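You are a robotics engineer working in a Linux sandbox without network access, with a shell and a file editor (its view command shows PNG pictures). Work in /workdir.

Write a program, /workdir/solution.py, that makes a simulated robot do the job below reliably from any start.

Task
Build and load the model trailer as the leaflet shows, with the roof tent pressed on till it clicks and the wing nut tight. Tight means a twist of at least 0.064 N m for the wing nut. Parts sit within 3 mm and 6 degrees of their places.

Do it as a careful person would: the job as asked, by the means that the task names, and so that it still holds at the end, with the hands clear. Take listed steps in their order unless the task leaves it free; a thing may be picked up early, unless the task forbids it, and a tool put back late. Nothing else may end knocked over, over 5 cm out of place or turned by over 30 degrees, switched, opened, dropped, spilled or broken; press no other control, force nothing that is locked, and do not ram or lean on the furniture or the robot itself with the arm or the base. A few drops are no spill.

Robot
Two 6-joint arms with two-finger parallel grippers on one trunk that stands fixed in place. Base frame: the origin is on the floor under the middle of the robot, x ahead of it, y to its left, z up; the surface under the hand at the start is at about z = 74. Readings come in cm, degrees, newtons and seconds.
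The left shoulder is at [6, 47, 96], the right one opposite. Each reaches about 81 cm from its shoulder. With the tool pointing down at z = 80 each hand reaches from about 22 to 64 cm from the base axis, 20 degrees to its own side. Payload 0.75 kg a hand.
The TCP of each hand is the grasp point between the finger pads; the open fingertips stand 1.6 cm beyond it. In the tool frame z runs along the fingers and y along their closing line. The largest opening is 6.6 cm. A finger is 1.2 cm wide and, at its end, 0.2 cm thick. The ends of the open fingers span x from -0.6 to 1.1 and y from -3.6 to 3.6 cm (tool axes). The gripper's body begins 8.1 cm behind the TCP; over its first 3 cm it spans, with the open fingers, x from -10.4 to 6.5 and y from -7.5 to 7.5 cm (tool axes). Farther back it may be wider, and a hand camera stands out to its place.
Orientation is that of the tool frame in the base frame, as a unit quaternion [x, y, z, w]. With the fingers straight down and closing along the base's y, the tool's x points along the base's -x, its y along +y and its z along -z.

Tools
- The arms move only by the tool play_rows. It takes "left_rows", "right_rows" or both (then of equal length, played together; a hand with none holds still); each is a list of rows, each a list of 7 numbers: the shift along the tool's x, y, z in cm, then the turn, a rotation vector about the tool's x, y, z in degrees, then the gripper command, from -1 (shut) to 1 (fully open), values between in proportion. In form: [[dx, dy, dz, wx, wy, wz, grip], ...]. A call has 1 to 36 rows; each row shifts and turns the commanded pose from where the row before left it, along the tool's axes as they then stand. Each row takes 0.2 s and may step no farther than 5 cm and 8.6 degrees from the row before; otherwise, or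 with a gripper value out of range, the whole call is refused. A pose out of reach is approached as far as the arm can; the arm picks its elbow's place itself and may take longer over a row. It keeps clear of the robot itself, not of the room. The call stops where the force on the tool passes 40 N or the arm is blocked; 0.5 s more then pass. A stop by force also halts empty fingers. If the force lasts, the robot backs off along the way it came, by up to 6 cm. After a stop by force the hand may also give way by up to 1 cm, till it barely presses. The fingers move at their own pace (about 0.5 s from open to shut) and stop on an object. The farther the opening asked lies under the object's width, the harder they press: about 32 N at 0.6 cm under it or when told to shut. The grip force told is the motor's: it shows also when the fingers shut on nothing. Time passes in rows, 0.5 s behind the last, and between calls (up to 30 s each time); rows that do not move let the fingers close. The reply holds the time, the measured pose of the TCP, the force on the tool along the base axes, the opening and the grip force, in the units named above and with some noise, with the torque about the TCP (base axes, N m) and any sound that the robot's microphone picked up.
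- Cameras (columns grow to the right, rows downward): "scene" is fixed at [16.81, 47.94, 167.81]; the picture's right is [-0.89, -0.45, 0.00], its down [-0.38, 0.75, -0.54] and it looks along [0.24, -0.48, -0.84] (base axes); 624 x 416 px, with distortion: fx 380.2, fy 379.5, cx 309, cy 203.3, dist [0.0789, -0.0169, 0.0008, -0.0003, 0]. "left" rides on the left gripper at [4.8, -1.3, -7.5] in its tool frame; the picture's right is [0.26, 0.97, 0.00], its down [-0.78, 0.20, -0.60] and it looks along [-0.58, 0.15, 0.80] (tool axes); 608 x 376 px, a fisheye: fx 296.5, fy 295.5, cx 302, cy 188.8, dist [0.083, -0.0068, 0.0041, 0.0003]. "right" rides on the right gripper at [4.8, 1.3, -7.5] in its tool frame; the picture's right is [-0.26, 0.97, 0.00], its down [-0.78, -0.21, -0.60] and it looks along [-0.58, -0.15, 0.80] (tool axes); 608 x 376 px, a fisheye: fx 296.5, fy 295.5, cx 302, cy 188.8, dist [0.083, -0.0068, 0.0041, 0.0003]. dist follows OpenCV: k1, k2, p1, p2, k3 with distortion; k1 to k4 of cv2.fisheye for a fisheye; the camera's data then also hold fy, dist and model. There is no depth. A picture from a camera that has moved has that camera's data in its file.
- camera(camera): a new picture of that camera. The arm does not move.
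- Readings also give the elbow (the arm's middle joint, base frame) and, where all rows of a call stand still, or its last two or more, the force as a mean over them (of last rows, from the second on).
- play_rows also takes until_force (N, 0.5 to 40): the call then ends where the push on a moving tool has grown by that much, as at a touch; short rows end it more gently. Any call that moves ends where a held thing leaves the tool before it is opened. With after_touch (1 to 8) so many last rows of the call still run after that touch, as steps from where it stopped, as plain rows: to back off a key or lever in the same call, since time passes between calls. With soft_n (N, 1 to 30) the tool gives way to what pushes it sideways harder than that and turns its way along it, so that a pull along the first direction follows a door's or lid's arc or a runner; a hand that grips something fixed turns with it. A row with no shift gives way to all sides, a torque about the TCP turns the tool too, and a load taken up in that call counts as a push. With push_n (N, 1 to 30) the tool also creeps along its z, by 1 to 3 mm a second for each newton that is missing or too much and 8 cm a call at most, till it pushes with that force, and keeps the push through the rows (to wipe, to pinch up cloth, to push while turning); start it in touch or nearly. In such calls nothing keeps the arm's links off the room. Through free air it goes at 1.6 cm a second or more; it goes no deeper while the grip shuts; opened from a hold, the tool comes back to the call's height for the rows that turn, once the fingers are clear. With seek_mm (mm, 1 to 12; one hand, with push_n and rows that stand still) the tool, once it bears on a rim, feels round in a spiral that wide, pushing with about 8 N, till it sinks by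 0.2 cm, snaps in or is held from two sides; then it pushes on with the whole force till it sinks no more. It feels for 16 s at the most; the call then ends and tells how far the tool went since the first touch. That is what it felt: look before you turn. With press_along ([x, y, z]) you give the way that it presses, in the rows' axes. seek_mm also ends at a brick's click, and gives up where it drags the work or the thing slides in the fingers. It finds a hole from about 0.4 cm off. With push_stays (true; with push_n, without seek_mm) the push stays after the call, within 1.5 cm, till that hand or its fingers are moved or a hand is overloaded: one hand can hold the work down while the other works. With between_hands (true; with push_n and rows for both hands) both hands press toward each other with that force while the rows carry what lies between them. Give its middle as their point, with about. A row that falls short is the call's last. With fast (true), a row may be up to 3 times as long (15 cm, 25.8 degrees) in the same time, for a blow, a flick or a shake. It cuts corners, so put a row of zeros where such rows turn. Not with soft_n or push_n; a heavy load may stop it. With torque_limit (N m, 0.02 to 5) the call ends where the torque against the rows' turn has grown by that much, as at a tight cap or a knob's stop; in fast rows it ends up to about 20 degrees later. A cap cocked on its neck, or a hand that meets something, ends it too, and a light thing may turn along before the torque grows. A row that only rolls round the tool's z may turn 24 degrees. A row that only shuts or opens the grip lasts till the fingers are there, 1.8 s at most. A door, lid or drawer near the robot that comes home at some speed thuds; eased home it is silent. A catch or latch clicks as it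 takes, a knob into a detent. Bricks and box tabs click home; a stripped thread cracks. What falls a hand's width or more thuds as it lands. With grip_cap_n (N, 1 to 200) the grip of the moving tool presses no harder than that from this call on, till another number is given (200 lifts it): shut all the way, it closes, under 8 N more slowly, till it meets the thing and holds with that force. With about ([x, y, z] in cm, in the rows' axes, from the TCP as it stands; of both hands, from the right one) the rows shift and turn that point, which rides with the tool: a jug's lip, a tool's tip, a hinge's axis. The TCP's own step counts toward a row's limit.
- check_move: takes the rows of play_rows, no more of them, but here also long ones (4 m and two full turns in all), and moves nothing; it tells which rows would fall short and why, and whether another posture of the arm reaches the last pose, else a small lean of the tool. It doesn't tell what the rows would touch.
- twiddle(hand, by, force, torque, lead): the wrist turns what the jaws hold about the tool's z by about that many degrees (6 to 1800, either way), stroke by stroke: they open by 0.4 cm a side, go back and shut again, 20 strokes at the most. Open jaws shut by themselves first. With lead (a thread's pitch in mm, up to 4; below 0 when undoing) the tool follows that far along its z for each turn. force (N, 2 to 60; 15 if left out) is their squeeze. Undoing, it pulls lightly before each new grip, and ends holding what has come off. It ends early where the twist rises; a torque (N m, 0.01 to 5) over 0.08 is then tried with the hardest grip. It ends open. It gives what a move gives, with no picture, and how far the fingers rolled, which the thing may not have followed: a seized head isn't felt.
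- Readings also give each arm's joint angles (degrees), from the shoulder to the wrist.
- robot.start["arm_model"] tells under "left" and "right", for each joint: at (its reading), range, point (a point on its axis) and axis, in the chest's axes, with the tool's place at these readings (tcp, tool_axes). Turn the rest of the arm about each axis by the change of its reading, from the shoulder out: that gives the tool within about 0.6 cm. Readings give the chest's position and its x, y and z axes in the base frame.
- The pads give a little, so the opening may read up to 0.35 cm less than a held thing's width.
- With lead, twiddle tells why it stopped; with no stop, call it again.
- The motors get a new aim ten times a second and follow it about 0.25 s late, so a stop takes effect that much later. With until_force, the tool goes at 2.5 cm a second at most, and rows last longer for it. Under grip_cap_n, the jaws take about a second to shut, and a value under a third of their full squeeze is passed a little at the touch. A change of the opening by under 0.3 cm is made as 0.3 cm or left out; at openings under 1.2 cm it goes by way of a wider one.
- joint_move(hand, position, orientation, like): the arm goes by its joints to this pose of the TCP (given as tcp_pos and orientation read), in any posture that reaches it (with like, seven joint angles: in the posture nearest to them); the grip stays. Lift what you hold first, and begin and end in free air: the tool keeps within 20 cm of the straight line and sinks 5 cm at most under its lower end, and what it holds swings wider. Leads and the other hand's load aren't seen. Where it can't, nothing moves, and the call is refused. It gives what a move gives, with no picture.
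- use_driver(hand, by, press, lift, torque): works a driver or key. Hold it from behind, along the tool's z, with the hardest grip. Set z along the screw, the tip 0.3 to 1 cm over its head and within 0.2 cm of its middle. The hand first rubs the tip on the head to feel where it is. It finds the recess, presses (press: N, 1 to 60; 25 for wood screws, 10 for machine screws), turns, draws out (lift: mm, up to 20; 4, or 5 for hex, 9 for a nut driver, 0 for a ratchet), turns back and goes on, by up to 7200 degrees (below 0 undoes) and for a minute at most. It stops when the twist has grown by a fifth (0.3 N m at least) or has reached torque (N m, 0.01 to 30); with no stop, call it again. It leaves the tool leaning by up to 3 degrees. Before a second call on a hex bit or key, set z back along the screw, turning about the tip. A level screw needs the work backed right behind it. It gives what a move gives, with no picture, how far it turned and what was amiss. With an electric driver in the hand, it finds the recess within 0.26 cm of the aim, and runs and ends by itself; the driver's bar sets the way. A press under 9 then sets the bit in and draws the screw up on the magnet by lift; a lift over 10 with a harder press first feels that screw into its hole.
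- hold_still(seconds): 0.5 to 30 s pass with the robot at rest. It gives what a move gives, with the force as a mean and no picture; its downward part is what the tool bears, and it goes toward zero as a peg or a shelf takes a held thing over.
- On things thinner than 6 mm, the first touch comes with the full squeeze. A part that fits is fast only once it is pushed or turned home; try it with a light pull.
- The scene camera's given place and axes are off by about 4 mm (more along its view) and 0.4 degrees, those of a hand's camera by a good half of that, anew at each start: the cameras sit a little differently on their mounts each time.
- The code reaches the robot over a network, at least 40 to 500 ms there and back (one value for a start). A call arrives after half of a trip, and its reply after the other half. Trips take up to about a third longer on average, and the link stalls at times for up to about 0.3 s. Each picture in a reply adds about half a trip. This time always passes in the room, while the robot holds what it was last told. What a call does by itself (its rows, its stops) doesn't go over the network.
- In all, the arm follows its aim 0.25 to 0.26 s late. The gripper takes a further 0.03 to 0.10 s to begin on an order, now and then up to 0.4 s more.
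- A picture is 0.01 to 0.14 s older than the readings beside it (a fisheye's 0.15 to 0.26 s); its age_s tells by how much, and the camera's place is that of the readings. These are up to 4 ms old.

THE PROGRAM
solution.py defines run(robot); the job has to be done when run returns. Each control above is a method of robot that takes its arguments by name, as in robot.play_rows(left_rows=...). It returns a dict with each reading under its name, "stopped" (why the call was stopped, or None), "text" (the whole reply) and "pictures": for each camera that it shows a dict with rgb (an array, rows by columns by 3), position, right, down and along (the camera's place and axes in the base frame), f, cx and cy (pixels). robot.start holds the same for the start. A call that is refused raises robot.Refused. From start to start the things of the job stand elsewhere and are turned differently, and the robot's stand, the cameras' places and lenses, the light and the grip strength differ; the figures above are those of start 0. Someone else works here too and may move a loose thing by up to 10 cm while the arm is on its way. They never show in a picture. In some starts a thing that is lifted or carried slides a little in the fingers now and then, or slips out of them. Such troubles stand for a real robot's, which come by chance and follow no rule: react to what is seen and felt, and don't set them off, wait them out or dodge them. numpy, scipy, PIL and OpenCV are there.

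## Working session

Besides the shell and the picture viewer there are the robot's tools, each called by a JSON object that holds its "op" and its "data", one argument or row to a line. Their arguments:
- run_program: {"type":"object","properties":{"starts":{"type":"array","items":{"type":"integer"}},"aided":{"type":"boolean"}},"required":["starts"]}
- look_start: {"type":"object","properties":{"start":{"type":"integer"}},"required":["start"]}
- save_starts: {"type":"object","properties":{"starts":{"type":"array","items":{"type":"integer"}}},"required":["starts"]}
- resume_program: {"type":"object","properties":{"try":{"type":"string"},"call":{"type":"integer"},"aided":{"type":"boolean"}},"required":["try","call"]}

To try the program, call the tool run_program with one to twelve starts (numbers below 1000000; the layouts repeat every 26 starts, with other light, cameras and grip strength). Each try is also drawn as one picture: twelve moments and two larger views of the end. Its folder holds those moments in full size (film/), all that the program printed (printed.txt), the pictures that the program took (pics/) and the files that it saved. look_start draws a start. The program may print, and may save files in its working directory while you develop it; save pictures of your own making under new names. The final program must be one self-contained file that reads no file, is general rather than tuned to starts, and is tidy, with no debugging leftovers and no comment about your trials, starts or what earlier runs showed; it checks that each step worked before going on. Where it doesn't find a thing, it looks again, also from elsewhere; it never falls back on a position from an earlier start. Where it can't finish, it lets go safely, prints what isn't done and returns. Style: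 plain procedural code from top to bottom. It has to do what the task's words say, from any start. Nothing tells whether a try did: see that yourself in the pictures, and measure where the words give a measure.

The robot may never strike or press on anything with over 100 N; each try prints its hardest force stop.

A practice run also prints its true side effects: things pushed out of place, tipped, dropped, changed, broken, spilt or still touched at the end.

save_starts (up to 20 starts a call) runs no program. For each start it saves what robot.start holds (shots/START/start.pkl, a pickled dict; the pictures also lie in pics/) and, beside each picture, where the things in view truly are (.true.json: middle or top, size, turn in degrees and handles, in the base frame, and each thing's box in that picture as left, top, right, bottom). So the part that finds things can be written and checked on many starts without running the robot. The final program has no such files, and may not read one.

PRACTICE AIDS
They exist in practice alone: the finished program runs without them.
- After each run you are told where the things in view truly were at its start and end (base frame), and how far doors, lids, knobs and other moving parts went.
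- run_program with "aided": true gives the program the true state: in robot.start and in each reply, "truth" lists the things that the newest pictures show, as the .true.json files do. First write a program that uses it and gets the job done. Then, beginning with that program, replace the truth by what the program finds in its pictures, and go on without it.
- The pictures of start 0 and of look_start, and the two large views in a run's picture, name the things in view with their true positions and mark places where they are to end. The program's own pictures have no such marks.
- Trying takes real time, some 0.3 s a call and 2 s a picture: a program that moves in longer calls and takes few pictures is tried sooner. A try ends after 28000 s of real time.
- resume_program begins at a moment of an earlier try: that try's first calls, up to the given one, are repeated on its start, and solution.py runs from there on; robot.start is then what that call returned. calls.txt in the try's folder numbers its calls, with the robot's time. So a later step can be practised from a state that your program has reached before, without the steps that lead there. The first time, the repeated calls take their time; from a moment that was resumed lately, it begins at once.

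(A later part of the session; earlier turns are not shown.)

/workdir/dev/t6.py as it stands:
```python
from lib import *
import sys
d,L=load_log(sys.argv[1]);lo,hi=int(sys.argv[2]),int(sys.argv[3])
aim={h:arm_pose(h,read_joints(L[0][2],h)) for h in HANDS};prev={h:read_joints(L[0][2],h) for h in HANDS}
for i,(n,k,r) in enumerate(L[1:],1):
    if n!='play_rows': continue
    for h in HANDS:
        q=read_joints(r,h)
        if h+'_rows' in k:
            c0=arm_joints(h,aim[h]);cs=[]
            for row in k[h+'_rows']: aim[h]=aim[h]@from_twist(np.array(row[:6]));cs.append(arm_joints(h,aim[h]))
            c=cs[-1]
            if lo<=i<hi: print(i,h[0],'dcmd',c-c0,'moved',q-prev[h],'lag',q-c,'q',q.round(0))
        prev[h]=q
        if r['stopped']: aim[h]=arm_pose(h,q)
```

{"op": "run_program", "data": {
  "starts": [0,3,14,26]
}}

```text
start 0: the program ran to its end; ended at 237 s after 148 calls; force stops 0; side effects: none; picture: runs/010_start0/film.png
truly, at the start (base frame, cm): model water tank middle [66.6, 27.2, 75.9], turned -46.0 degrees; model cool box middle [57.0, 22.7, 76.6], turned -90.0 degrees; model tool chest middle [57.0, 15.4, 76.4], turned -90.0 degrees; model gas bottle middle [34.8, 15.7, 77.1], turned -174.0 degrees; model fuel can middle [49.0, 30.7, 77.1], turned -90.0 degrees; model mudguard middle [48.5, 36.8, 75.1], turned -179.0 degrees; long side panel middle [33.5, 4.2, 77.0], turned -90.0 degrees; short end panel middle [38.0, -34.3, 77.0], turned -90.0 degrees; rack hoop middle [47.8, -32.3, 79.8], turned -90.0 degrees; model fuel can middle [49.0, 23.9, 77.1], turned -90.0 degrees; model mudguard middle [31.0, 33.2, 75.6], turned -7.0 degrees; long side panel middle [33.5, -16.8, 77.0], turned -90.0 degrees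; short end panel middle [33.0, -34.3, 77.0], turned -90.0 degrees; rack hoop middle [43.0, -32.3, 79.8], turned -90.0 degrees; roof rack middle [56.5, -35.8, 77.6], turned -90.0 degrees; trailer spare wheel middle [40.5, 17.7, 76.1], turned -90.0 degrees
truly, at the end (base frame, cm): model water tank middle [66.6, 27.2, 75.9], turned -46.0 degrees; model cool box middle [57.0, 22.7, 76.6], turned -90.0 degrees; model tool chest middle [57.0, 15.4, 76.4], turned -90.0 degrees; model gas bottle middle [34.8, 15.7, 77.1], turned -174.0 degrees; model fuel can middle [49.0, 30.7, 77.1], turned -90.0 degrees; model mudguard middle [48.5, 36.8, 75.1], turned -179.0 degrees; long side panel middle [33.5, 4.2, 77.0], turned -90.0 degrees; short end panel middle [38.0, -34.3, 77.0], turned -90.0 degrees; rack hoop middle [47.8, -32.3, 79.8], turned -90.0 degrees; model fuel can middle [49.0, 23.9, 77.1], turned -90.0 degrees; model mudguard middle [31.0, 33.2, 75.6], turned -7.0 degrees; long side panel middle [33.5, -16.8, 77.0], turned -90.0 degrees; short end panel middle [33.0, -34.3, 77.0], turned -90.0 degrees; rack hoop middle [43.0, -32.3, 79.8], turned -90.0 degrees; roof rack middle [56.5, -35.8, 77.6], turned -90.0 degrees; trailer spare wheel middle [40.5, 17.7, 76.1], turned -90.0 degrees
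08 -0.01  0.25  0.22  0.07 -0.03]
[118] T 2 try0 [ 0.04  0.13 -0.09  0.11 -0.09  0.18] [-0.19  0.46 -0.22  0.12  0.18 -0.13]
[119] T 2 try1 [-0.21 -0.15 -0.42 -0.53  0.42  0.21] [-0.19  0.46 -0.22  0.16  0.07 -0.13]
[120] T 2 try2 [-0.16 -0.11 -0.05 -0.56  0.44  0.2 ] [-0.19  0.46 -0.53  0.24  0.07 -0.13]
[121] T 2 try3 [-0.14 -0.1  -0.09 -0.58  0.42  0.21] [-0.19  0.46 -0.53  0.24  0.45 -0.13]
[121] T 2 final [-0.14 -0.1  -0.09 -0.58  0.42  0.21]
[122] T 2 down0.4 [-0.07 -0.03 -0.22 -0.31  0.19  0.19] [ 8.5 10.   0.1]
[123] T 2 down0.8 [-0.04 -0.   -0.05 -0.19  0.07  0.29] [8.3 9.2 0.3]
[124] T 2 down1.2 [-0.04  0.01 -0.11 -0.04 -0.08  0.1 ] [10.2  8.9 -0.4]
[126] T 0 hover [-0.01  0.12  0.11  0.21  0.03 -0.04]
[127] T 0 try0 [-0.02  0.07 -0.01  0.14  0.12 -0.08] [-0.16  0.31  0.04  0.54  0.18 -0.3 ]
[128] T 0 try1 [-0.02  0.06 -0.04  0.12  0.14 -0.09] [-0.16  0.31 -0.05  0.69  0.18 -0.3 ]
[129] T 0 try2 [ 0.03 -0.12 -0.06 -0.27  0.02 -0.13] [-0.16  0.31 -0.1   0.51  0.18 -0.3 ]
[130] T 0 try3 [-0.07 -0.08 -0.24 -0.31  0.34 -0.12] [-0.16  0.31 -0.1   0.42  0.34 -0.3 ]
[130] T 0 final [-0.07 -0.08 -0.24 -0.31  0.34 -0.12]
[131] T 0 down0.4 [ 0.01  0.01  0.05  0.    0.15 -0.19] [ 5.3  4.1 -0.2]
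[132] T 0 down0.8 [ 0.11  0.07  0.22  0.2  -0.2  -0.19] [9.8 5.3 0.4]
[133] T 0 down1.2 [ 0.02  0.03  0.01  0.05  0.07 -0.08] [-0.4 -0.7  1.7]
[135] T 1 hover [-0.04  0.01  0.03  0.21 -0.12 -0.11]
[136] T 1 try0 [-0.03 -0.04 -0.04 -0.23 -0.16 -0.22] [-0.35  0.16  0.03  0.74  0.27 -0.56]
[136] T 1 final [-0.03 -0.04 -0.04 -0.23 -0.16 -0.22]
[137] T 1 down0.4 [-0.03  0.   -0.05 -0.24 -0.13 -0.2 ] [-0.7 -0.4  1.7]
[138] T 1 down0.8 [-0.    0.03  0.03 -0.22 -0.16 -0.2 ] [0.6 0.2 2.3]
[139] T 1 down1.2 [ 0.05  0.04 -0.08 -0.22 -0.18 -0.22] [ 1.2 -0.4  2.2]
[141] T 2 hover [ 0.05  0.09  0.12 -0.05 -0.13 -0.06]
[142] T 2 try0 [-0.03  0.06  0.05 -0.01 -0.19 -0.04] [-0.02  0.08  0.1   0.25  0.18  0.08]
[143] T 2 try1 [-0.05  0.05  0.03  0.04 -0.11 -0.1 ] [0.01 0.08 0.1  0.25 0.18 0.08]
[144] T 2 try2 [-0.04 -0.05 -0.05 -0.01  0.02 -0.13] [-0.03  0.08  0.1   0.25  0.18  0.08]
[145] T 2 try3 [-0.07 -0.09 -0.2  -0.1   0.17 -0.15] [-0.03  0.08  0.1   0.25  0.25  0.08]
[145] T 2 final [-0.07 -0.09 -0.2  -0.1   0.17 -0.15]
[146] T 2 down0.4 [ 0.03 -0.01 -0.09 -0.01  0.03 -0.14] [1.1 1.  1.9]
[147] T 2 down0.8 [ 0.12  0.02  0.18  0.07 -0.12 -0.15] [0.6 0.1 2.2]
[148] T 2 down1.2 [ 0.02 -0.04 -0.01  0.09 -0.15 -0.05] [0.4 0.2 2.4]
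ended 05:17:56 calls 148 real 122 in robot 120 cpu 3

start 3: the program ran to its end; ended at 231 s after 151 calls; force stops 0; side effects: none; picture: runs/010_start3/film.png
truly, at the start (base frame, cm): model water tank middle [65.6, 22.7, 76.4], turned 57.0 degrees; model cool box middle [57.0, 22.7, 76.6], turned -90.0 degrees; model tool chest middle [57.0, 15.4, 76.4], turned -90.0 degrees; model gas bottle middle [35.2, 15.9, 77.1], turned 175.0 degrees; model fuel can middle [46.7, 30.9, 77.1], turned 26.0 degrees; model mudguard middle [41.5, 27.7, 76.0], turned -90.0 degrees; long side panel middle [33.5, 4.2, 77.0], turned -90.0 degrees; short end panel middle [38.0, -34.3, 77.0], turned -90.0 degrees; rack hoop middle [47.8, -32.3, 79.8], turned -90.0 degrees; model fuel can middle [38.2, 36.9, 76.2], turned -167.0 degrees; model mudguard middle [34.7, 26.0, 76.0], turned -90.0 degrees; long side panel middle [33.5, -16.8, 77.0], turned -90.0 degrees; short end panel middle [33.0, -34.3, 77.0], turned -90.0 degrees; rack hoop middle [43.0, -32.3, 79.8], turned -90.0 degrees; roof rack middle [56.5, -35.8, 77.6], turned -90.0 degrees; trailer spare wheel middle [40.5, 17.7, 76.1], turned -90.0 degrees
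truly, at the end (base frame, cm): model water tank middle [65.6, 22.7, 76.4], turned 57.0 degrees; model cool box middle [57.0, 22.7, 76.6], turned -90.0 degrees; model tool chest middle [57.0, 15.4, 76.4], turned -90.0 degrees; model gas bottle middle [35.2, 15.9, 77.1], turned 175.0 degrees; model fuel can middle [46.7, 30.9, 77.1], turned 26.0 degrees; model mudguard middle [41.5, 27.7, 76.0], turned -90.0 degrees; long side panel middle [33.5, 4.2, 77.0], turned -90.0 degrees; short end panel middle [38.0, -34.3, 77.0], turned -90.0 degrees; rack hoop middle [47.8, -32.3, 79.8], turned -90.0 degrees; model fuel can middle [38.2, 36.9, 76.2], turned -167.0 degrees; model mudguard middle [34.7, 26.0, 76.0], turned -90.0 degrees; long side panel middle [33.5, -16.8, 77.0], turned -90.0 degrees; short end panel middle [33.0, -34.3, 77.0], turned -90.0 degrees; rack hoop middle [43.0, -32.3, 79.8], turned -90.0 degrees; roof rack middle [56.5, -35.8, 77.6], turned -90.0 degrees; trailer spare wheel middle [40.5, 17.7, 76.1], turned -90.0 degrees
05  0.7  -0.68  0.25  0.31  0.24]
[121] T 2 try3 [-0.02 -0.07 -0.25 -0.26  0.11  0.14] [-0.05  0.7  -0.68  0.16  0.41  0.24]
[121] T 2 final [-0.02 -0.07 -0.25 -0.26  0.11  0.14]
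[122] T 2 down0.4 [-0.04 -0.05 -0.27 -0.19  0.05  0.16] [3.7 2.6 2.4]
[123] T 2 down0.8 [-0.07 -0.09 -0.1  -0.24  0.1   0.16] [3.5 3.3 1.8]
[124] T 2 down1.2 [-0.21 -0.03 -0.4  -0.2   0.08  0.2 ] [3.8 3.6 1.4]
[126] T 0 hover [-0.01  0.17  0.29  0.45  0.39  0.1 ]
[127] T 0 try0 [-0.16  0.08 -0.16  0.11 -0.01  0.06] [-0.16  0.34  0.23  0.71 -0.06 -0.37]
[128] T 0 try1 [-0.1  -0.11 -0.16  0.06  0.07 -0.25] [-0.23  0.15  0.82  0.71 -0.43 -0.37]
[129] T 0 try2 [-0.11 -0.06  0.01  0.    0.21 -0.31] [-0.27  0.05  0.98  0.71 -0.35 -0.37]
[130] T 0 try3 [-0.06 -0.1  -0.02 -0.51  0.09 -0.06] [-0.18  0.13  0.89  0.38 -0.35 -0.18]
[130] T 0 final [-0.06 -0.1  -0.02 -0.51  0.09 -0.06]
[131] T 0 down0.4 [ 0.12  0.09  0.11  0.02 -0.04 -0.12] [2.4 1.6 2. ]
[132] T 0 down0.8 [ 0.15  0.2   0.26  0.42 -0.12 -0.13] [2.4 0.8 1.5]
[133] T 0 down1.2 [ 0.23  0.21  0.49  0.53 -0.34 -0.16] [2.9 1.1 2.8]
[135] T 1 hover [ 0.09 -0.03  0.07 -0.18  0.04 -0.1 ]
[136] T 1 try0 [-0.13  0.17 -0.17  0.13 -0.13  0.23] [-0.19  0.24  0.54  0.52 -0.36 -0.09]
[137] T 1 try1 [ 0.25  0.06  0.19 -0.04 -0.21  0.09] [-0.21  0.41 -0.02  0.45 -0.1  -0.09]
[138] T 1 try2 [ 0.02 -0.06  0.04  0.03  0.2   0.2 ] [-0.21  0.46 -0.18  0.65  0.16 -0.09]
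[139] T 1 try3 [-0.16  0.07  0.05 -0.05 -0.2  -0.  ] [-0.01  0.19  0.2   0.5  -0.09  0.12]
[139] T 1 final [-0.16  0.07  0.05 -0.05 -0.2  -0.  ]
[140] T 1 down0.4 [-0.03 -0.1  -0.02  0.09  0.17 -0.02] [-3.2 -3.   1.3]
[141] T 1 down0.8 [-0.05 -0.14 -0.09  0.03  0.25 -0.06] [ 1.  -0.5  2.8]
[142] T 1 down1.2 [-0.05 -0.11  0.    0.09  0.14 -0.05] [1.9 0.6 3.1]
[144] T 2 hover [ 0.25  0.09  0.01 -0.02 -0.13  0.1 ]
[145] T 2 try0 [-0.06 -0.08 -0.05 -0.05 -0.14  0.14] [-0.23  0.1   0.47  0.5  -0.34 -0.29]
[146] T 2 try1 [-0.15 -0.03 -0.32 -0.21  0.14  0.14] [-0.23  0.1   0.47  0.5  -0.17 -0.29]
[147] T 2 try2 [ 0.06 -0.01 -0.16 -0.12 -0.4   0.1 ] [-0.23  0.28  0.47  0.41 -0.24 -0.29]
[148] T 2 try3 [ 0.07 -0.   -0.14 -0.09 -0.45  0.1 ] [-0.23  0.28  0.47  0.41 -0.24 -0.29]
[148] T 2 final [ 0.07 -0.   -0.14 -0.09 -0.45  0.1 ]
[149] T 2 down0.4 [-0.02  0.08  0.13  0.08 -0.16  0.21] [ 0.3 -0.6  1.8]
[150] T 2 down0.8 [ 0.09  0.16  0.26  0.15 -0.28  0.22] [-0.4  0.5  2.5]
[151] T 2 down1.2 [ 0.03  0.11  0.18  0.21 -0.32  0.19] [0.2 0.6 2.8]
ended 05:17:57 calls 151 real 123 in robot 121 cpu 3

start 14: the program ran to its end; ended at 222 s after 138 calls; force stops 0; side effects: none; picture: runs/010_start14/film.png
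truly, at the start (base frame, cm): model water tank middle [57.0, 30.2, 76.8], turned -90.0 degrees; model cool box middle [64.6, 25.5, 76.3], turned 123.0 degrees; model tool chest middle [57.0, 15.4, 76.4], turned -90.0 degrees; model gas bottle middle [49.0, 18.2, 77.1], turned -90.0 degrees; model fuel can middle [29.6, 36.0, 76.7], turned 89.0 degrees; model mudguard middle [41.5, 27.7, 76.0], turned -90.0 degrees; long side panel middle [33.5, 4.2, 77.0], turned -90.0 degrees; short end panel middle [38.0, -34.3, 77.0], turned -90.0 degrees; rack hoop middle [47.8, -32.3, 79.8], turned -90.0 degrees; model fuel can middle [48.8, 36.8, 76.2], turned 178.0 degrees; model mudguard middle [34.5, 27.7, 76.0], turned -90.0 degrees; long side panel middle [33.5, -16.8, 77.0], turned -90.0 degrees; short end panel middle [33.0, -34.3, 77.0], turned -90.0 degrees; rack hoop middle [43.0, -32.3, 79.8], turned -90.0 degrees; roof rack middle [56.5, -35.8, 77.6], turned -90.0 degrees; trailer spare wheel middle [40.5, 17.7, 76.1], turned -90.0 degrees
truly, at the end (base frame, cm): model water tank middle [57.0, 30.2, 76.8], turned -90.0 degrees; model cool box middle [64.6, 25.5, 76.3], turned 123.0 degrees; model tool chest middle [57.0, 15.4, 76.4], turned -90.0 degrees; model gas bottle middle [49.0, 18.2, 77.1], turned -90.0 degrees; model fuel can middle [29.6, 36.0, 76.7], turned 89.0 degrees; model mudguard middle [41.5, 27.7, 76.0], turned -90.0 degrees; long side panel middle [33.5, 4.2, 77.0], turned -90.0 degrees; short end panel middle [38.0, -34.3, 77.0], turned -90.0 degrees; rack hoop middle [47.8, -32.3, 79.8], turned -90.0 degrees; model fuel can middle [48.8, 36.8, 76.2], turned 178.0 degrees; model mudguard middle [34.5, 27.7, 76.0], turned -90.0 degrees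; long side panel middle [33.5, -16.8, 77.0], turned -90.0 degrees; short end panel middle [33.0, -34.3, 77.0], turned -90.0 degrees; rack hoop middle [43.0, -32.3, 79.8], turned -90.0 degrees; roof rack middle [56.5, -35.8, 77.6], turned -90.0 degrees; trailer spare wheel middle [40.5, 17.7, 76.1], turned -90.0 degrees
3] [4.2 3.4 2.4]
[106] T 1 hover [-0.01  0.02 -0.12 -0.13 -0.    0.26]
[107] T 1 try0 [ 0.02  0.09 -0.03 -0.05 -0.05  0.27] [-0.07  0.5   0.36 -0.01 -0.19 -0.16]
[108] T 1 try1 [-0.04  0.17  0.04  0.25  0.15 -0.29] [-0.02  0.74 -0.16 -0.01  0.06  0.14]
[109] T 1 try2 [-0.05 -0.02 -0.03 -0.15  0.09  0.23] [-0.    0.79 -0.23 -0.    0.21  0.03]
[109] T 1 final [-0.05 -0.02 -0.03 -0.15  0.09  0.23]
[110] T 1 down0.4 [ 0.07  0.06  0.19  0.12 -0.15  0.04] [11.6 10.6  1.4]
[111] T 1 down0.8 [ 0.07  0.07  0.15  0.17 -0.16 -0.03] [11.5 10.1  2.2]
[112] T 1 down1.2 [-0.05 -0.06 -0.21 -0.06  0.09 -0.01] [13.6 12.6  0.7]
[114] T 2 hover [ 0.2   0.05  0.28  0.18 -0.49  0.21]
[115] T 2 try0 [-0.02  0.01  0.15  0.04 -0.33  0.25] [-0.02  0.2   0.02 -0.25 -0.06 -0.01]
[115] T 2 final [-0.02  0.01  0.15  0.04 -0.33  0.25]
[116] T 2 down0.4 [-0.2   0.05 -0.25 -0.11  0.55  0.04] [-6.  -5.3 -0.8]
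[117] T 2 down0.8 [-0.14  0.03  0.15 -0.11  0.4   0.03] [6.2 6.6 0.4]
[118] T 2 down1.2 [-0.02  0.02  0.03  0.15  0.14 -0.07] [ 5.9  5.8 -0.8]
[120] T 0 hover [ 0.01  0.18  0.2   0.6  -0.29  0.2 ]
[121] T 0 try0 [-0.01  0.02  0.07 -0.12  0.21 -0.21] [-0.15  0.19  0.07  0.38 -0.01 -0.23]
[121] T 0 final [-0.01  0.02  0.07 -0.12  0.21 -0.21]
[122] T 0 down0.4 [-0.04  0.12 -0.05 -0.07  0.12 -0.01] [0.9 0.7 2.8]
[123] T 0 down0.8 [ 0.    0.14  0.03 -0.09  0.17 -0.01] [-0.5 -0.5  1.7]
[124] T 0 down1.2 [ 0.05  0.06  0.02 -0.17 -0.11  0.12] [9.1 5.4 0.6]
[126] T 1 hover [-0.02  0.09  0.15  0.01 -0.    0.14]
[127] T 1 try0 [ 0.07  0.07 -0.    0.1  -0.2  -0.3 ] [-0.09  0.1   0.24  0.54 -0.22 -0.45]
[128] T 1 try1 [-0.03  0.01  0.02  0.04 -0.1  -0.31] [-0.03  0.01  0.38  0.44 -0.35 -0.1 ]
[128] T 1 final [-0.03  0.01  0.02  0.04 -0.1  -0.31]
[129] T 1 down0.4 [ 0.03  0.04 -0.14  0.09  0.12  0.25] [0.5 0.  2.8]
[130] T 1 down0.8 [0.07 0.03 0.19 0.14 0.01 0.22] [1.6 0.8 3. ]
[131] T 1 down1.2 [ 0.01  0.   -0.02  0.12  0.03  0.2 ] [ 1.3 -0.3  3. ]
[133] T 2 hover [ 0.17  0.06  0.15 -0.09 -0.22  0.2 ]
[134] T 2 try0 [-0.02  0.13  0.01  0.44 -0.21  0.13] [-0.08  0.17  0.11  0.36 -0.27 -0.02]
[135] T 2 try1 [ 0.03  0.03 -0.01  0.44 -0.17  0.08] [-0.07  0.17  0.11  0.36 -0.27 -0.02]
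[135] T 2 final [ 0.03  0.03 -0.01  0.44 -0.17  0.08]
[136] T 2 down0.4 [-0.04  0.   -0.   -0.1  -0.    0.1 ] [-1.1  0.1  1.4]
[137] T 2 down0.8 [-0.12 -0.06 -0.23 -0.28  0.29  0.09] [-4.1 -1.9 -0.1]
[138] T 2 down1.2 [-0.   -0.06 -0.1  -0.17  0.28  0.04] [2.5 1.3 2.3]
ended 05:17:51 calls 138 real 117 in robot 116 cpu 3

start 26: the program ran to its end; ended at 218 s after 143 calls; force stops 0; side effects: none; picture: runs/010_start26/film.png
truly, at the start (base frame, cm): model water tank middle [66.6, 27.3, 75.9], turned -46.0 degrees; model cool box middle [57.0, 22.7, 76.6], turned -90.0 degrees; model tool chest middle [57.0, 15.4, 76.4], turned -90.0 degrees; model gas bottle middle [34.8, 15.7, 77.1], turned -174.0 degrees; model fuel can middle [49.0, 30.7, 77.1], turned -90.0 degrees; model mudguard middle [48.5, 36.8, 75.1], turned -179.0 degrees; long side panel middle [33.5, 4.2, 77.0], turned -90.0 degrees; short end panel middle [38.0, -34.3, 77.0], turned -90.0 degrees; rack hoop middle [47.8, -32.3, 79.8], turned -90.0 degrees; model fuel can middle [49.0, 23.9, 77.1], turned -90.0 degrees; model mudguard middle [31.0, 33.2, 75.6], turned -7.0 degrees; long side panel middle [33.5, -16.8, 77.0], turned -90.0 degrees; short end panel middle [33.0, -34.3, 77.0], turned -90.0 degrees; rack hoop middle [43.0, -32.3, 79.8], turned -90.0 degrees; roof rack middle [56.5, -35.8, 77.6], turned -90.0 degrees; trailer spare wheel middle [40.5, 17.7, 76.1], turned -90.0 degrees
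truly, at the end (base frame, cm): model water tank middle [66.6, 27.3, 75.9], turned -46.0 degrees; model cool box middle [57.0, 22.7, 76.6], turned -90.0 degrees; model tool chest middle [57.0, 15.4, 76.4], turned -90.0 degrees; model gas bottle middle [34.8, 15.7, 77.1], turned -174.0 degrees; model fuel can middle [49.0, 30.7, 77.1], turned -90.0 degrees; model mudguard middle [48.5, 36.8, 75.1], turned -179.0 degrees; long side panel middle [33.5, 4.2, 77.0], turned -90.0 degrees; short end panel middle [38.0, -34.3, 77.0], turned -90.0 degrees; rack hoop middle [47.8, -32.3, 79.8], turned -90.0 degrees; model fuel can middle [49.0, 23.9, 77.1], turned -90.0 degrees; model mudguard middle [31.0, 33.2, 75.6], turned -7.0 degrees; long side panel middle [33.5, -16.8, 77.0], turned -90.0 degrees; short end panel middle [33.0, -34.3, 77.0], turned -90.0 degrees; rack hoop middle [43.0, -32.3, 79.8], turned -90.0 degrees; roof rack middle [56.5, -35.8, 77.6], turned -90.0 degrees; trailer spare wheel middle [40.5, 17.7, 76.1], turned -90.0 degrees
 0.53 -0.56  0.36  0.32  0.01]
[113] T 2 try1 [-0.08  0.04 -0.21 -0.09 -0.04  0.07] [ 0.16  0.53 -0.29  0.36  0.32  0.01]
[114] T 2 try2 [-0.08  0.03 -0.24 -0.09 -0.05  0.05] [ 0.23  0.53 -0.29  0.36  0.32  0.01]
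[115] T 2 try3 [ 0.07 -0.24 -0.12 -0.25  0.1  -0.26] [ 0.04  0.7  -0.29  0.36  0.32  0.01]
[115] T 2 final [ 0.07 -0.24 -0.12 -0.25  0.1  -0.26]
[116] T 2 down0.4 [ 0.05 -0.15  0.12 -0.09  0.22 -0.28] [-4.7 -4.   0.9]
[117] T 2 down0.8 [ 0.08 -0.03  0.12  0.04 -0.05 -0.06] [2.8 1.7 2. ]
[118] T 2 down1.2 [ 0.12  0.04  0.24  0.21 -0.21  0.06] [1.  1.1 2.7]
[120] T 0 hover [-0.02  0.07  0.3   0.21 -0.17 -0.22]
[121] T 0 try0 [0.   0.12 0.   0.09 0.06 0.2 ] [-0.14  0.6  -0.49  0.44  0.41 -0.21]
[122] T 0 try1 [-0.04  0.02 -0.13  0.1   0.23 -0.03] [-0.18  0.71 -0.49  0.61  0.42 -0.25]
[122] T 0 final [-0.04  0.02 -0.13  0.1   0.23 -0.03]
[123] T 0 down0.4 [-0.02 -0.01  0.08  0.19 -0.12 -0.11] [9.8 5.7 0.3]
[124] T 0 down0.8 [-0.17 -0.03 -0.18 -0.06 -0.11 -0.11] [-5.3 -2.6  0.2]
[125] T 0 down1.2 [-0.28 -0.1  -0.04 -0.4   0.49 -0.11] [-5.3 -2.8 -0.1]
[127] T 1 hover [-0.09  0.12  0.   -0.01 -0.25 -0.18]
[128] T 1 try0 [-0.03  0.11  0.05  0.16  0.04 -0.03] [ 0.01  0.3   0.02  0.66  0.1  -0.28]
[129] T 1 try1 [ 0.03 -0.19  0.12 -0.24 -0.11 -0.17] [-0.04  0.15  0.05  0.42  0.23 -0.28]
[130] T 1 try2 [ 0.07  0.11 -0.02  0.38  0.03 -0.22] [-0.09  0.25 -0.04  0.7   0.08 -0.26]
[131] T 1 try3 [-0.05 -0.11 -0.05 -0.16  0.05 -0.02] [-0.12  0.2   0.1   0.63  0.09 -0.26]
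[131] T 1 final [-0.05 -0.11 -0.05 -0.16  0.05 -0.02]
[132] T 1 down0.4 [-0.02  0.02 -0.01 -0.11  0.01 -0.02] [-0.7 -1.1  1.8]
[133] T 1 down0.8 [-0.02  0.04  0.04 -0.22  0.2  -0.01] [-0.3 -0.3  2.3]
[134] T 1 down1.2 [ 0.03  0.07  0.09 -0.16  0.09 -0.02] [-0.5  0.1  2.9]
[136] T 2 hover [ 0.16 -0.01  0.08 -0.12 -0.15  0.23]
[137] T 2 try0 [ 0.02  0.08 -0.   -0.15 -0.11  0.22] [-0.24  0.31 -0.23  0.4   0.3  -0.18]
[138] T 2 try1 [-0.06  0.1  -0.18 -0.29  0.09 -0.2 ] [-0.24  0.31 -0.23  0.4   0.3   0.05]
[139] T 2 try2 [-0.    0.03 -0.31 -0.4  -0.1  -0.06] [-0.24  0.31 -0.23  0.45  0.3   0.05]
[140] T 2 try3 [-0.01  0.03 -0.32 -0.38 -0.12 -0.05] [-0.24  0.31 -0.23  0.45  0.3   0.05]
[140] T 2 final [-0.01  0.03 -0.32 -0.38 -0.12 -0.05]
[141] T 2 down0.4 [-0.07  0.18 -0.09  0.02 -0.04  0.54] [1.1 0.4 2.2]
[142] T 2 down0.8 [-0.16  0.15 -0.06 -0.04  0.07  0.35] [-0.6 -0.5  1. ]
[143] T 2 down1.2 [-0.1   0.18 -0.02 -0.07  0.12  0.35] [0.  0.2 3.2]
ended 05:17:50 calls 143 real 115 in robot 114 cpu 3
```

```bash
cd /workdir; cat > dev/stat.py <<'E'
import glob,re,sys,numpy as np,collections
np.set_printoptions(suppress=True,precision=3)
D=collections.defaultdict(list)
for f in glob.glob(f'/workdir/runs/{sys.argv[1]}_*/printed.txt'):
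    for l in open(f):
        m=re.match(r'\[\d+\] T (\S+) (\S+) \[([^\]]*)\]',l)
        if m: D[m[1],m[2]].append([float(x) for x in m[3].split()])
for k in sorted(D):
    a=np.array(D[k]);r=np.hypot(a[:,0],a[:,1])
    print(k,len(a),'lat rms %.3f med %.3f p90 %.3f'%(np.sqrt((r**2).mean()),np.median(r),np.percentile(r,90)),'rms',np.sqrt((a**2).mean(0)),'mean',a.mean(0)[:3])
E
mv dev/stat.py dev/tstat.py; python3 dev/tstat.py 010; cd dev; python3 t6.py 010_start3 118 135
```

```text
('0', 'down0.4') 24 lat rms 0.135 med 0.113 p90 0.182 rms [0.108 0.082 0.114 0.134 0.218 0.153] mean [0.025 0.003 0.003]
('0', 'down0.8') 24 lat rms 0.143 med 0.135 p90 0.199 rms [0.098 0.105 0.154 0.191 0.224 0.147] mean [0.007 0.03  0.038]
('0', 'down1.2') 24 lat rms 0.149 med 0.090 p90 0.232 rms [0.119 0.089 0.17  0.191 0.274 0.126] mean [0.029 0.033 0.072]
('0', 'final') 24 lat rms 0.074 med 0.044 p90 0.116 rms [0.064 0.038 0.108 0.212 0.203 0.156] mean [ 0.008  0.004 -0.024]
('0', 'hover') 24 lat rms 0.146 med 0.135 p90 0.179 rms [0.079 0.122 0.164 0.257 0.203 0.209] mean [0.037 0.08  0.113]
('0', 'try0') 24 lat rms 0.100 med 0.079 p90 0.160 rms [0.07  0.072 0.138 0.17  0.188 0.15 ] mean [0.008 0.039 0.06 ]
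('0', 'try1') 16 lat rms 0.112 med 0.079 p90 0.170 rms [0.069 0.088 0.184 0.178 0.198 0.185] mean [-0.034 -0.008 -0.126]
('0', 'try2') 13 lat rms 0.112 med 0.095 p90 0.157 rms [0.08  0.079 0.113 0.194 0.159 0.186] mean [-0.008 -0.016 -0.032]
('0', 'try3') 10 lat rms 0.108 med 0.099 p90 0.154 rms [0.095 0.051 0.132 0.23  0.216 0.159] mean [ 0.019 -0.008 -0.035]
('1', 'down0.4') 24 lat rms 0.103 med 0.092 p90 0.151 rms [0.071 0.074 0.139 0.123 0.154 0.168] mean [-0.041  0.003 -0.06 ]
('1', 'down0.8') 24 lat rms 0.106 med 0.090 p90 0.160 rms [0.086 0.061 0.194 0.143 0.165 0.17 ] mean [-0.049  0.004 -0.058]
('1', 'down1.2') 24 lat rms 0.124 med 0.101 p90 0.189 rms [0.094 0.08  0.119 0.159 0.213 0.164] mean [-0.048  0.004  0.003]
('1', 'final') 24 lat rms 0.111 med 0.105 p90 0.169 rms [0.078 0.079 0.13  0.214 0.175 0.19 ] mean [ 0.002 -0.     0.07 ]
('1', 'hover') 24 lat rms 0.135 med 0.119 p90 0.194 rms [0.091 0.099 0.162 0.193 0.22  0.198] mean [0.027 0.052 0.051]
('1', 'try0') 24 lat rms 0.134 med 0.108 p90 0.201 rms [0.098 0.092 0.149 0.135 0.23  0.21 ] mean [-0.018  0.049  0.005]
('1', 'try1') 20 lat rms 0.146 med 0.126 p90 0.199 rms [0.116 0.088 0.235 0.188 0.212 0.258] mean [-0.01  -0.013 -0.03 ]
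('1', 'try2') 17 lat rms 0.125 med 0.095 p90 0.176 rms [0.086 0.091 0.117 0.153 0.192 0.211] mean [-0.01   0.029  0.033]
('1', 'try3') 14 lat rms 0.140 med 0.134 p90 0.180 rms [0.098 0.099 0.158 0.249 0.182 0.168] mean [0.021 0.006 0.086]
('2', 'down0.4') 24 lat rms 0.157 med 0.098 p90 0.211 rms [0.111 0.111 0.16  0.246 0.285 0.206] mean [-0.041  0.006 -0.022]
('2', 'down0.8') 24 lat rms 0.168 med 0.144 p90 0.213 rms [0.12  0.118 0.236 0.271 0.303 0.157] mean [-0.032  0.026 -0.006]
('2', 'down1.2') 24 lat rms 0.152 med 0.105 p90 0.255 rms [0.09  0.123 0.179 0.278 0.263 0.134] mean [-0.001  0.041  0.011]
('2', 'final') 24 lat rms 0.098 med 0.065 p90 0.143 rms [0.063 0.074 0.186 0.295 0.233 0.143] mean [-0.022 -0.03  -0.118]
('2', 'hover') 24 lat rms 0.164 med 0.139 p90 0.256 rms [0.137 0.091 0.224 0.187 0.275 0.157] mean [0.081 0.039 0.112]
('2', 'try0') 24 lat rms 0.114 med 0.100 p90 0.161 rms [0.075 0.085 0.146 0.217 0.217 0.173] mean [0.012 0.032 0.003]
('2', 'try1') 22 lat rms 0.126 med 0.100 p90 0.181 rms [0.094 0.084 0.213 0.264 0.263 0.137] mean [-0.055 -0.027 -0.145]
('2', 'try2') 18 lat rms 0.125 med 0.088 p90 0.192 rms [0.103 0.071 0.229 0.335 0.303 0.116] mean [-0.049 -0.009 -0.194]
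('2', 'try3') 18 lat rms 0.111 med 0.087 p90 0.152 rms [0.071 0.085 0.201 0.319 0.241 0.137] mean [-0.033 -0.044 -0.137]
118 r dcmd [ 0.03  1.78  2.71  0.   -2.64  0.  ] moved [ 0.02  0.39  2.61  0.17 -2.88  0.  ] lag [-0.15 -0.04 -0.89  0.2   0.28  0.16] q [ 45.  44.  51.   0.  84. -25.]
119 r dcmd [0.   0.   0.34 0.   0.   0.  ] moved [0.01 0.15 0.28 0.   0.26 0.  ] lag [-0.13  0.11 -0.95  0.2   0.54  0.16] q [ 45.  44.  51.   0.  85. -25.]
120 r dcmd [-0.    0.    0.   -0.18  0.03 -0.  ] moved [0.01 0.01 0.01 0.   0.   0.  ] lag [-0.13  0.12 -0.94  0.39  0.51  0.16] q [ 45.  44.  51.   0.  85. -25.]
121 r dcmd [ 0.    0.   -0.   -0.15 -0.17  0.  ] moved [ 0.01  0.04 -0.01 -0.3  -0.07  0.  ] lag [-0.12  0.16 -0.94  0.24  0.61  0.16] q [ 45.  44.  51.  -0.  85. -25.]
122 r dcmd [ 0.    0.    0.46  0.28 -0.6   0.  ] moved [ 0.03 -0.01  0.81  0.01 -0.89  0.  ] lag [-0.09  0.15 -0.6  -0.04  0.32  0.16] q [ 45.  44.  52.  -0.  84. -25.]
123 r dcmd [ 0.    0.    0.54  0.   -0.66 -0.  ] moved [-0.01  0.02  0.43 -0.   -0.37  0.  ] lag [-0.1   0.16 -0.7  -0.04  0.61  0.16] q [ 45.  44.  52.  -0.  83. -25.]
124 r dcmd [ 0.    0.36  0.52 -0.   -0.65 -0.  ] moved [ 0.14  0.04  1.27  0.01 -1.36  0.1 ] lag [ 0.04 -0.15  0.05 -0.02 -0.09  0.26] q [ 45.  44.  54.  -0.  82. -25.]
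125 r dcmd [-15.97  -9.62   3.73  -0.     4.73  46.07] moved [-16.14  -8.44   4.08   0.49   4.21  45.4 ] lag [-0.12  1.03  0.4   0.46 -0.62 -0.42] q [29. 36. 58.  0. 86. 21.]
126 r dcmd [ 0.31  2.4   2.74 -0.2  -4.02  0.45] moved [ 0.06  1.21  1.54  0.19 -2.67  0.3 ] lag [-0.36 -0.17 -0.8   0.85  0.73 -0.56] q [29. 37. 59.  1. 84. 21.]
127 r dcmd [ 0.08  0.37  2.69 -0.47 -3.15  0.21] moved [ 0.22  0.07  3.61 -0.49 -3.88  0.3 ] lag [-0.22 -0.46  0.13  0.83  0.   -0.47] q [29. 37. 63.  0. 80. 21.]
128 r dcmd [-0.28  0.2  -1.09 -0.    0.79  0.  ] moved [-0.22  0.   -0.   -0.01  0.1   0.1 ] lag [-0.16 -0.65  1.22  0.82 -0.69 -0.37] q [29. 37. 63.  0. 80. 21.]
129 r dcmd [ 0.26  0.2  -0.59 -0.    0.37 -0.  ] moved [ 0.05  0.12 -0.53  0.02  0.56  0.1 ] lag [-0.37 -0.72  1.28  0.84 -0.5  -0.27] q [29. 37. 62.  0. 80. 21.]
130 r dcmd [ 0.04  0.1  -0.17 -0.08 -0.   -0.23] moved [ 0.16  0.22 -0.32 -0.51  0.26  0.  ] lag [-0.24 -0.61  1.12  0.4  -0.24 -0.03] q [29. 38. 62. -0. 81. 21.]
131 r dcmd [-0.27  0.    1.07  0.53 -1.06 -0.19] moved [-0.09  0.33 -0.08  0.4  -0.63 -0.1 ] lag [-0.06 -0.28 -0.03  0.28  0.19  0.06] q [29. 38. 62. -0. 80. 21.]
132 r dcmd [-0.    0.    0.46 -0.   -0.64  0.  ] moved [-0.06  0.04  0.41  0.32 -0.71 -0.1 ] lag [-0.12 -0.24 -0.08  0.6   0.11 -0.04] q [29. 38. 62.  0. 79. 21.]
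133 r dcmd [ 0.    0.    0.45 -0.2  -0.63  0.  ] moved [-0.03  0.    0.33 -0.01 -0.57  0.  ] lag [-0.15 -0.24 -0.2   0.79  0.17 -0.04] q [29. 38. 63.  0. 79. 21.]
134 r dcmd [  0.84 -16.59  17.31   1.72 -16.7   37.62] moved [  0.7  -15.45  17.67   1.5  -16.85  37.4 ] lag [-0.28  0.91  0.16  0.57  0.02 -0.26] q [30. 23. 80.  2. 62. 59.]
```

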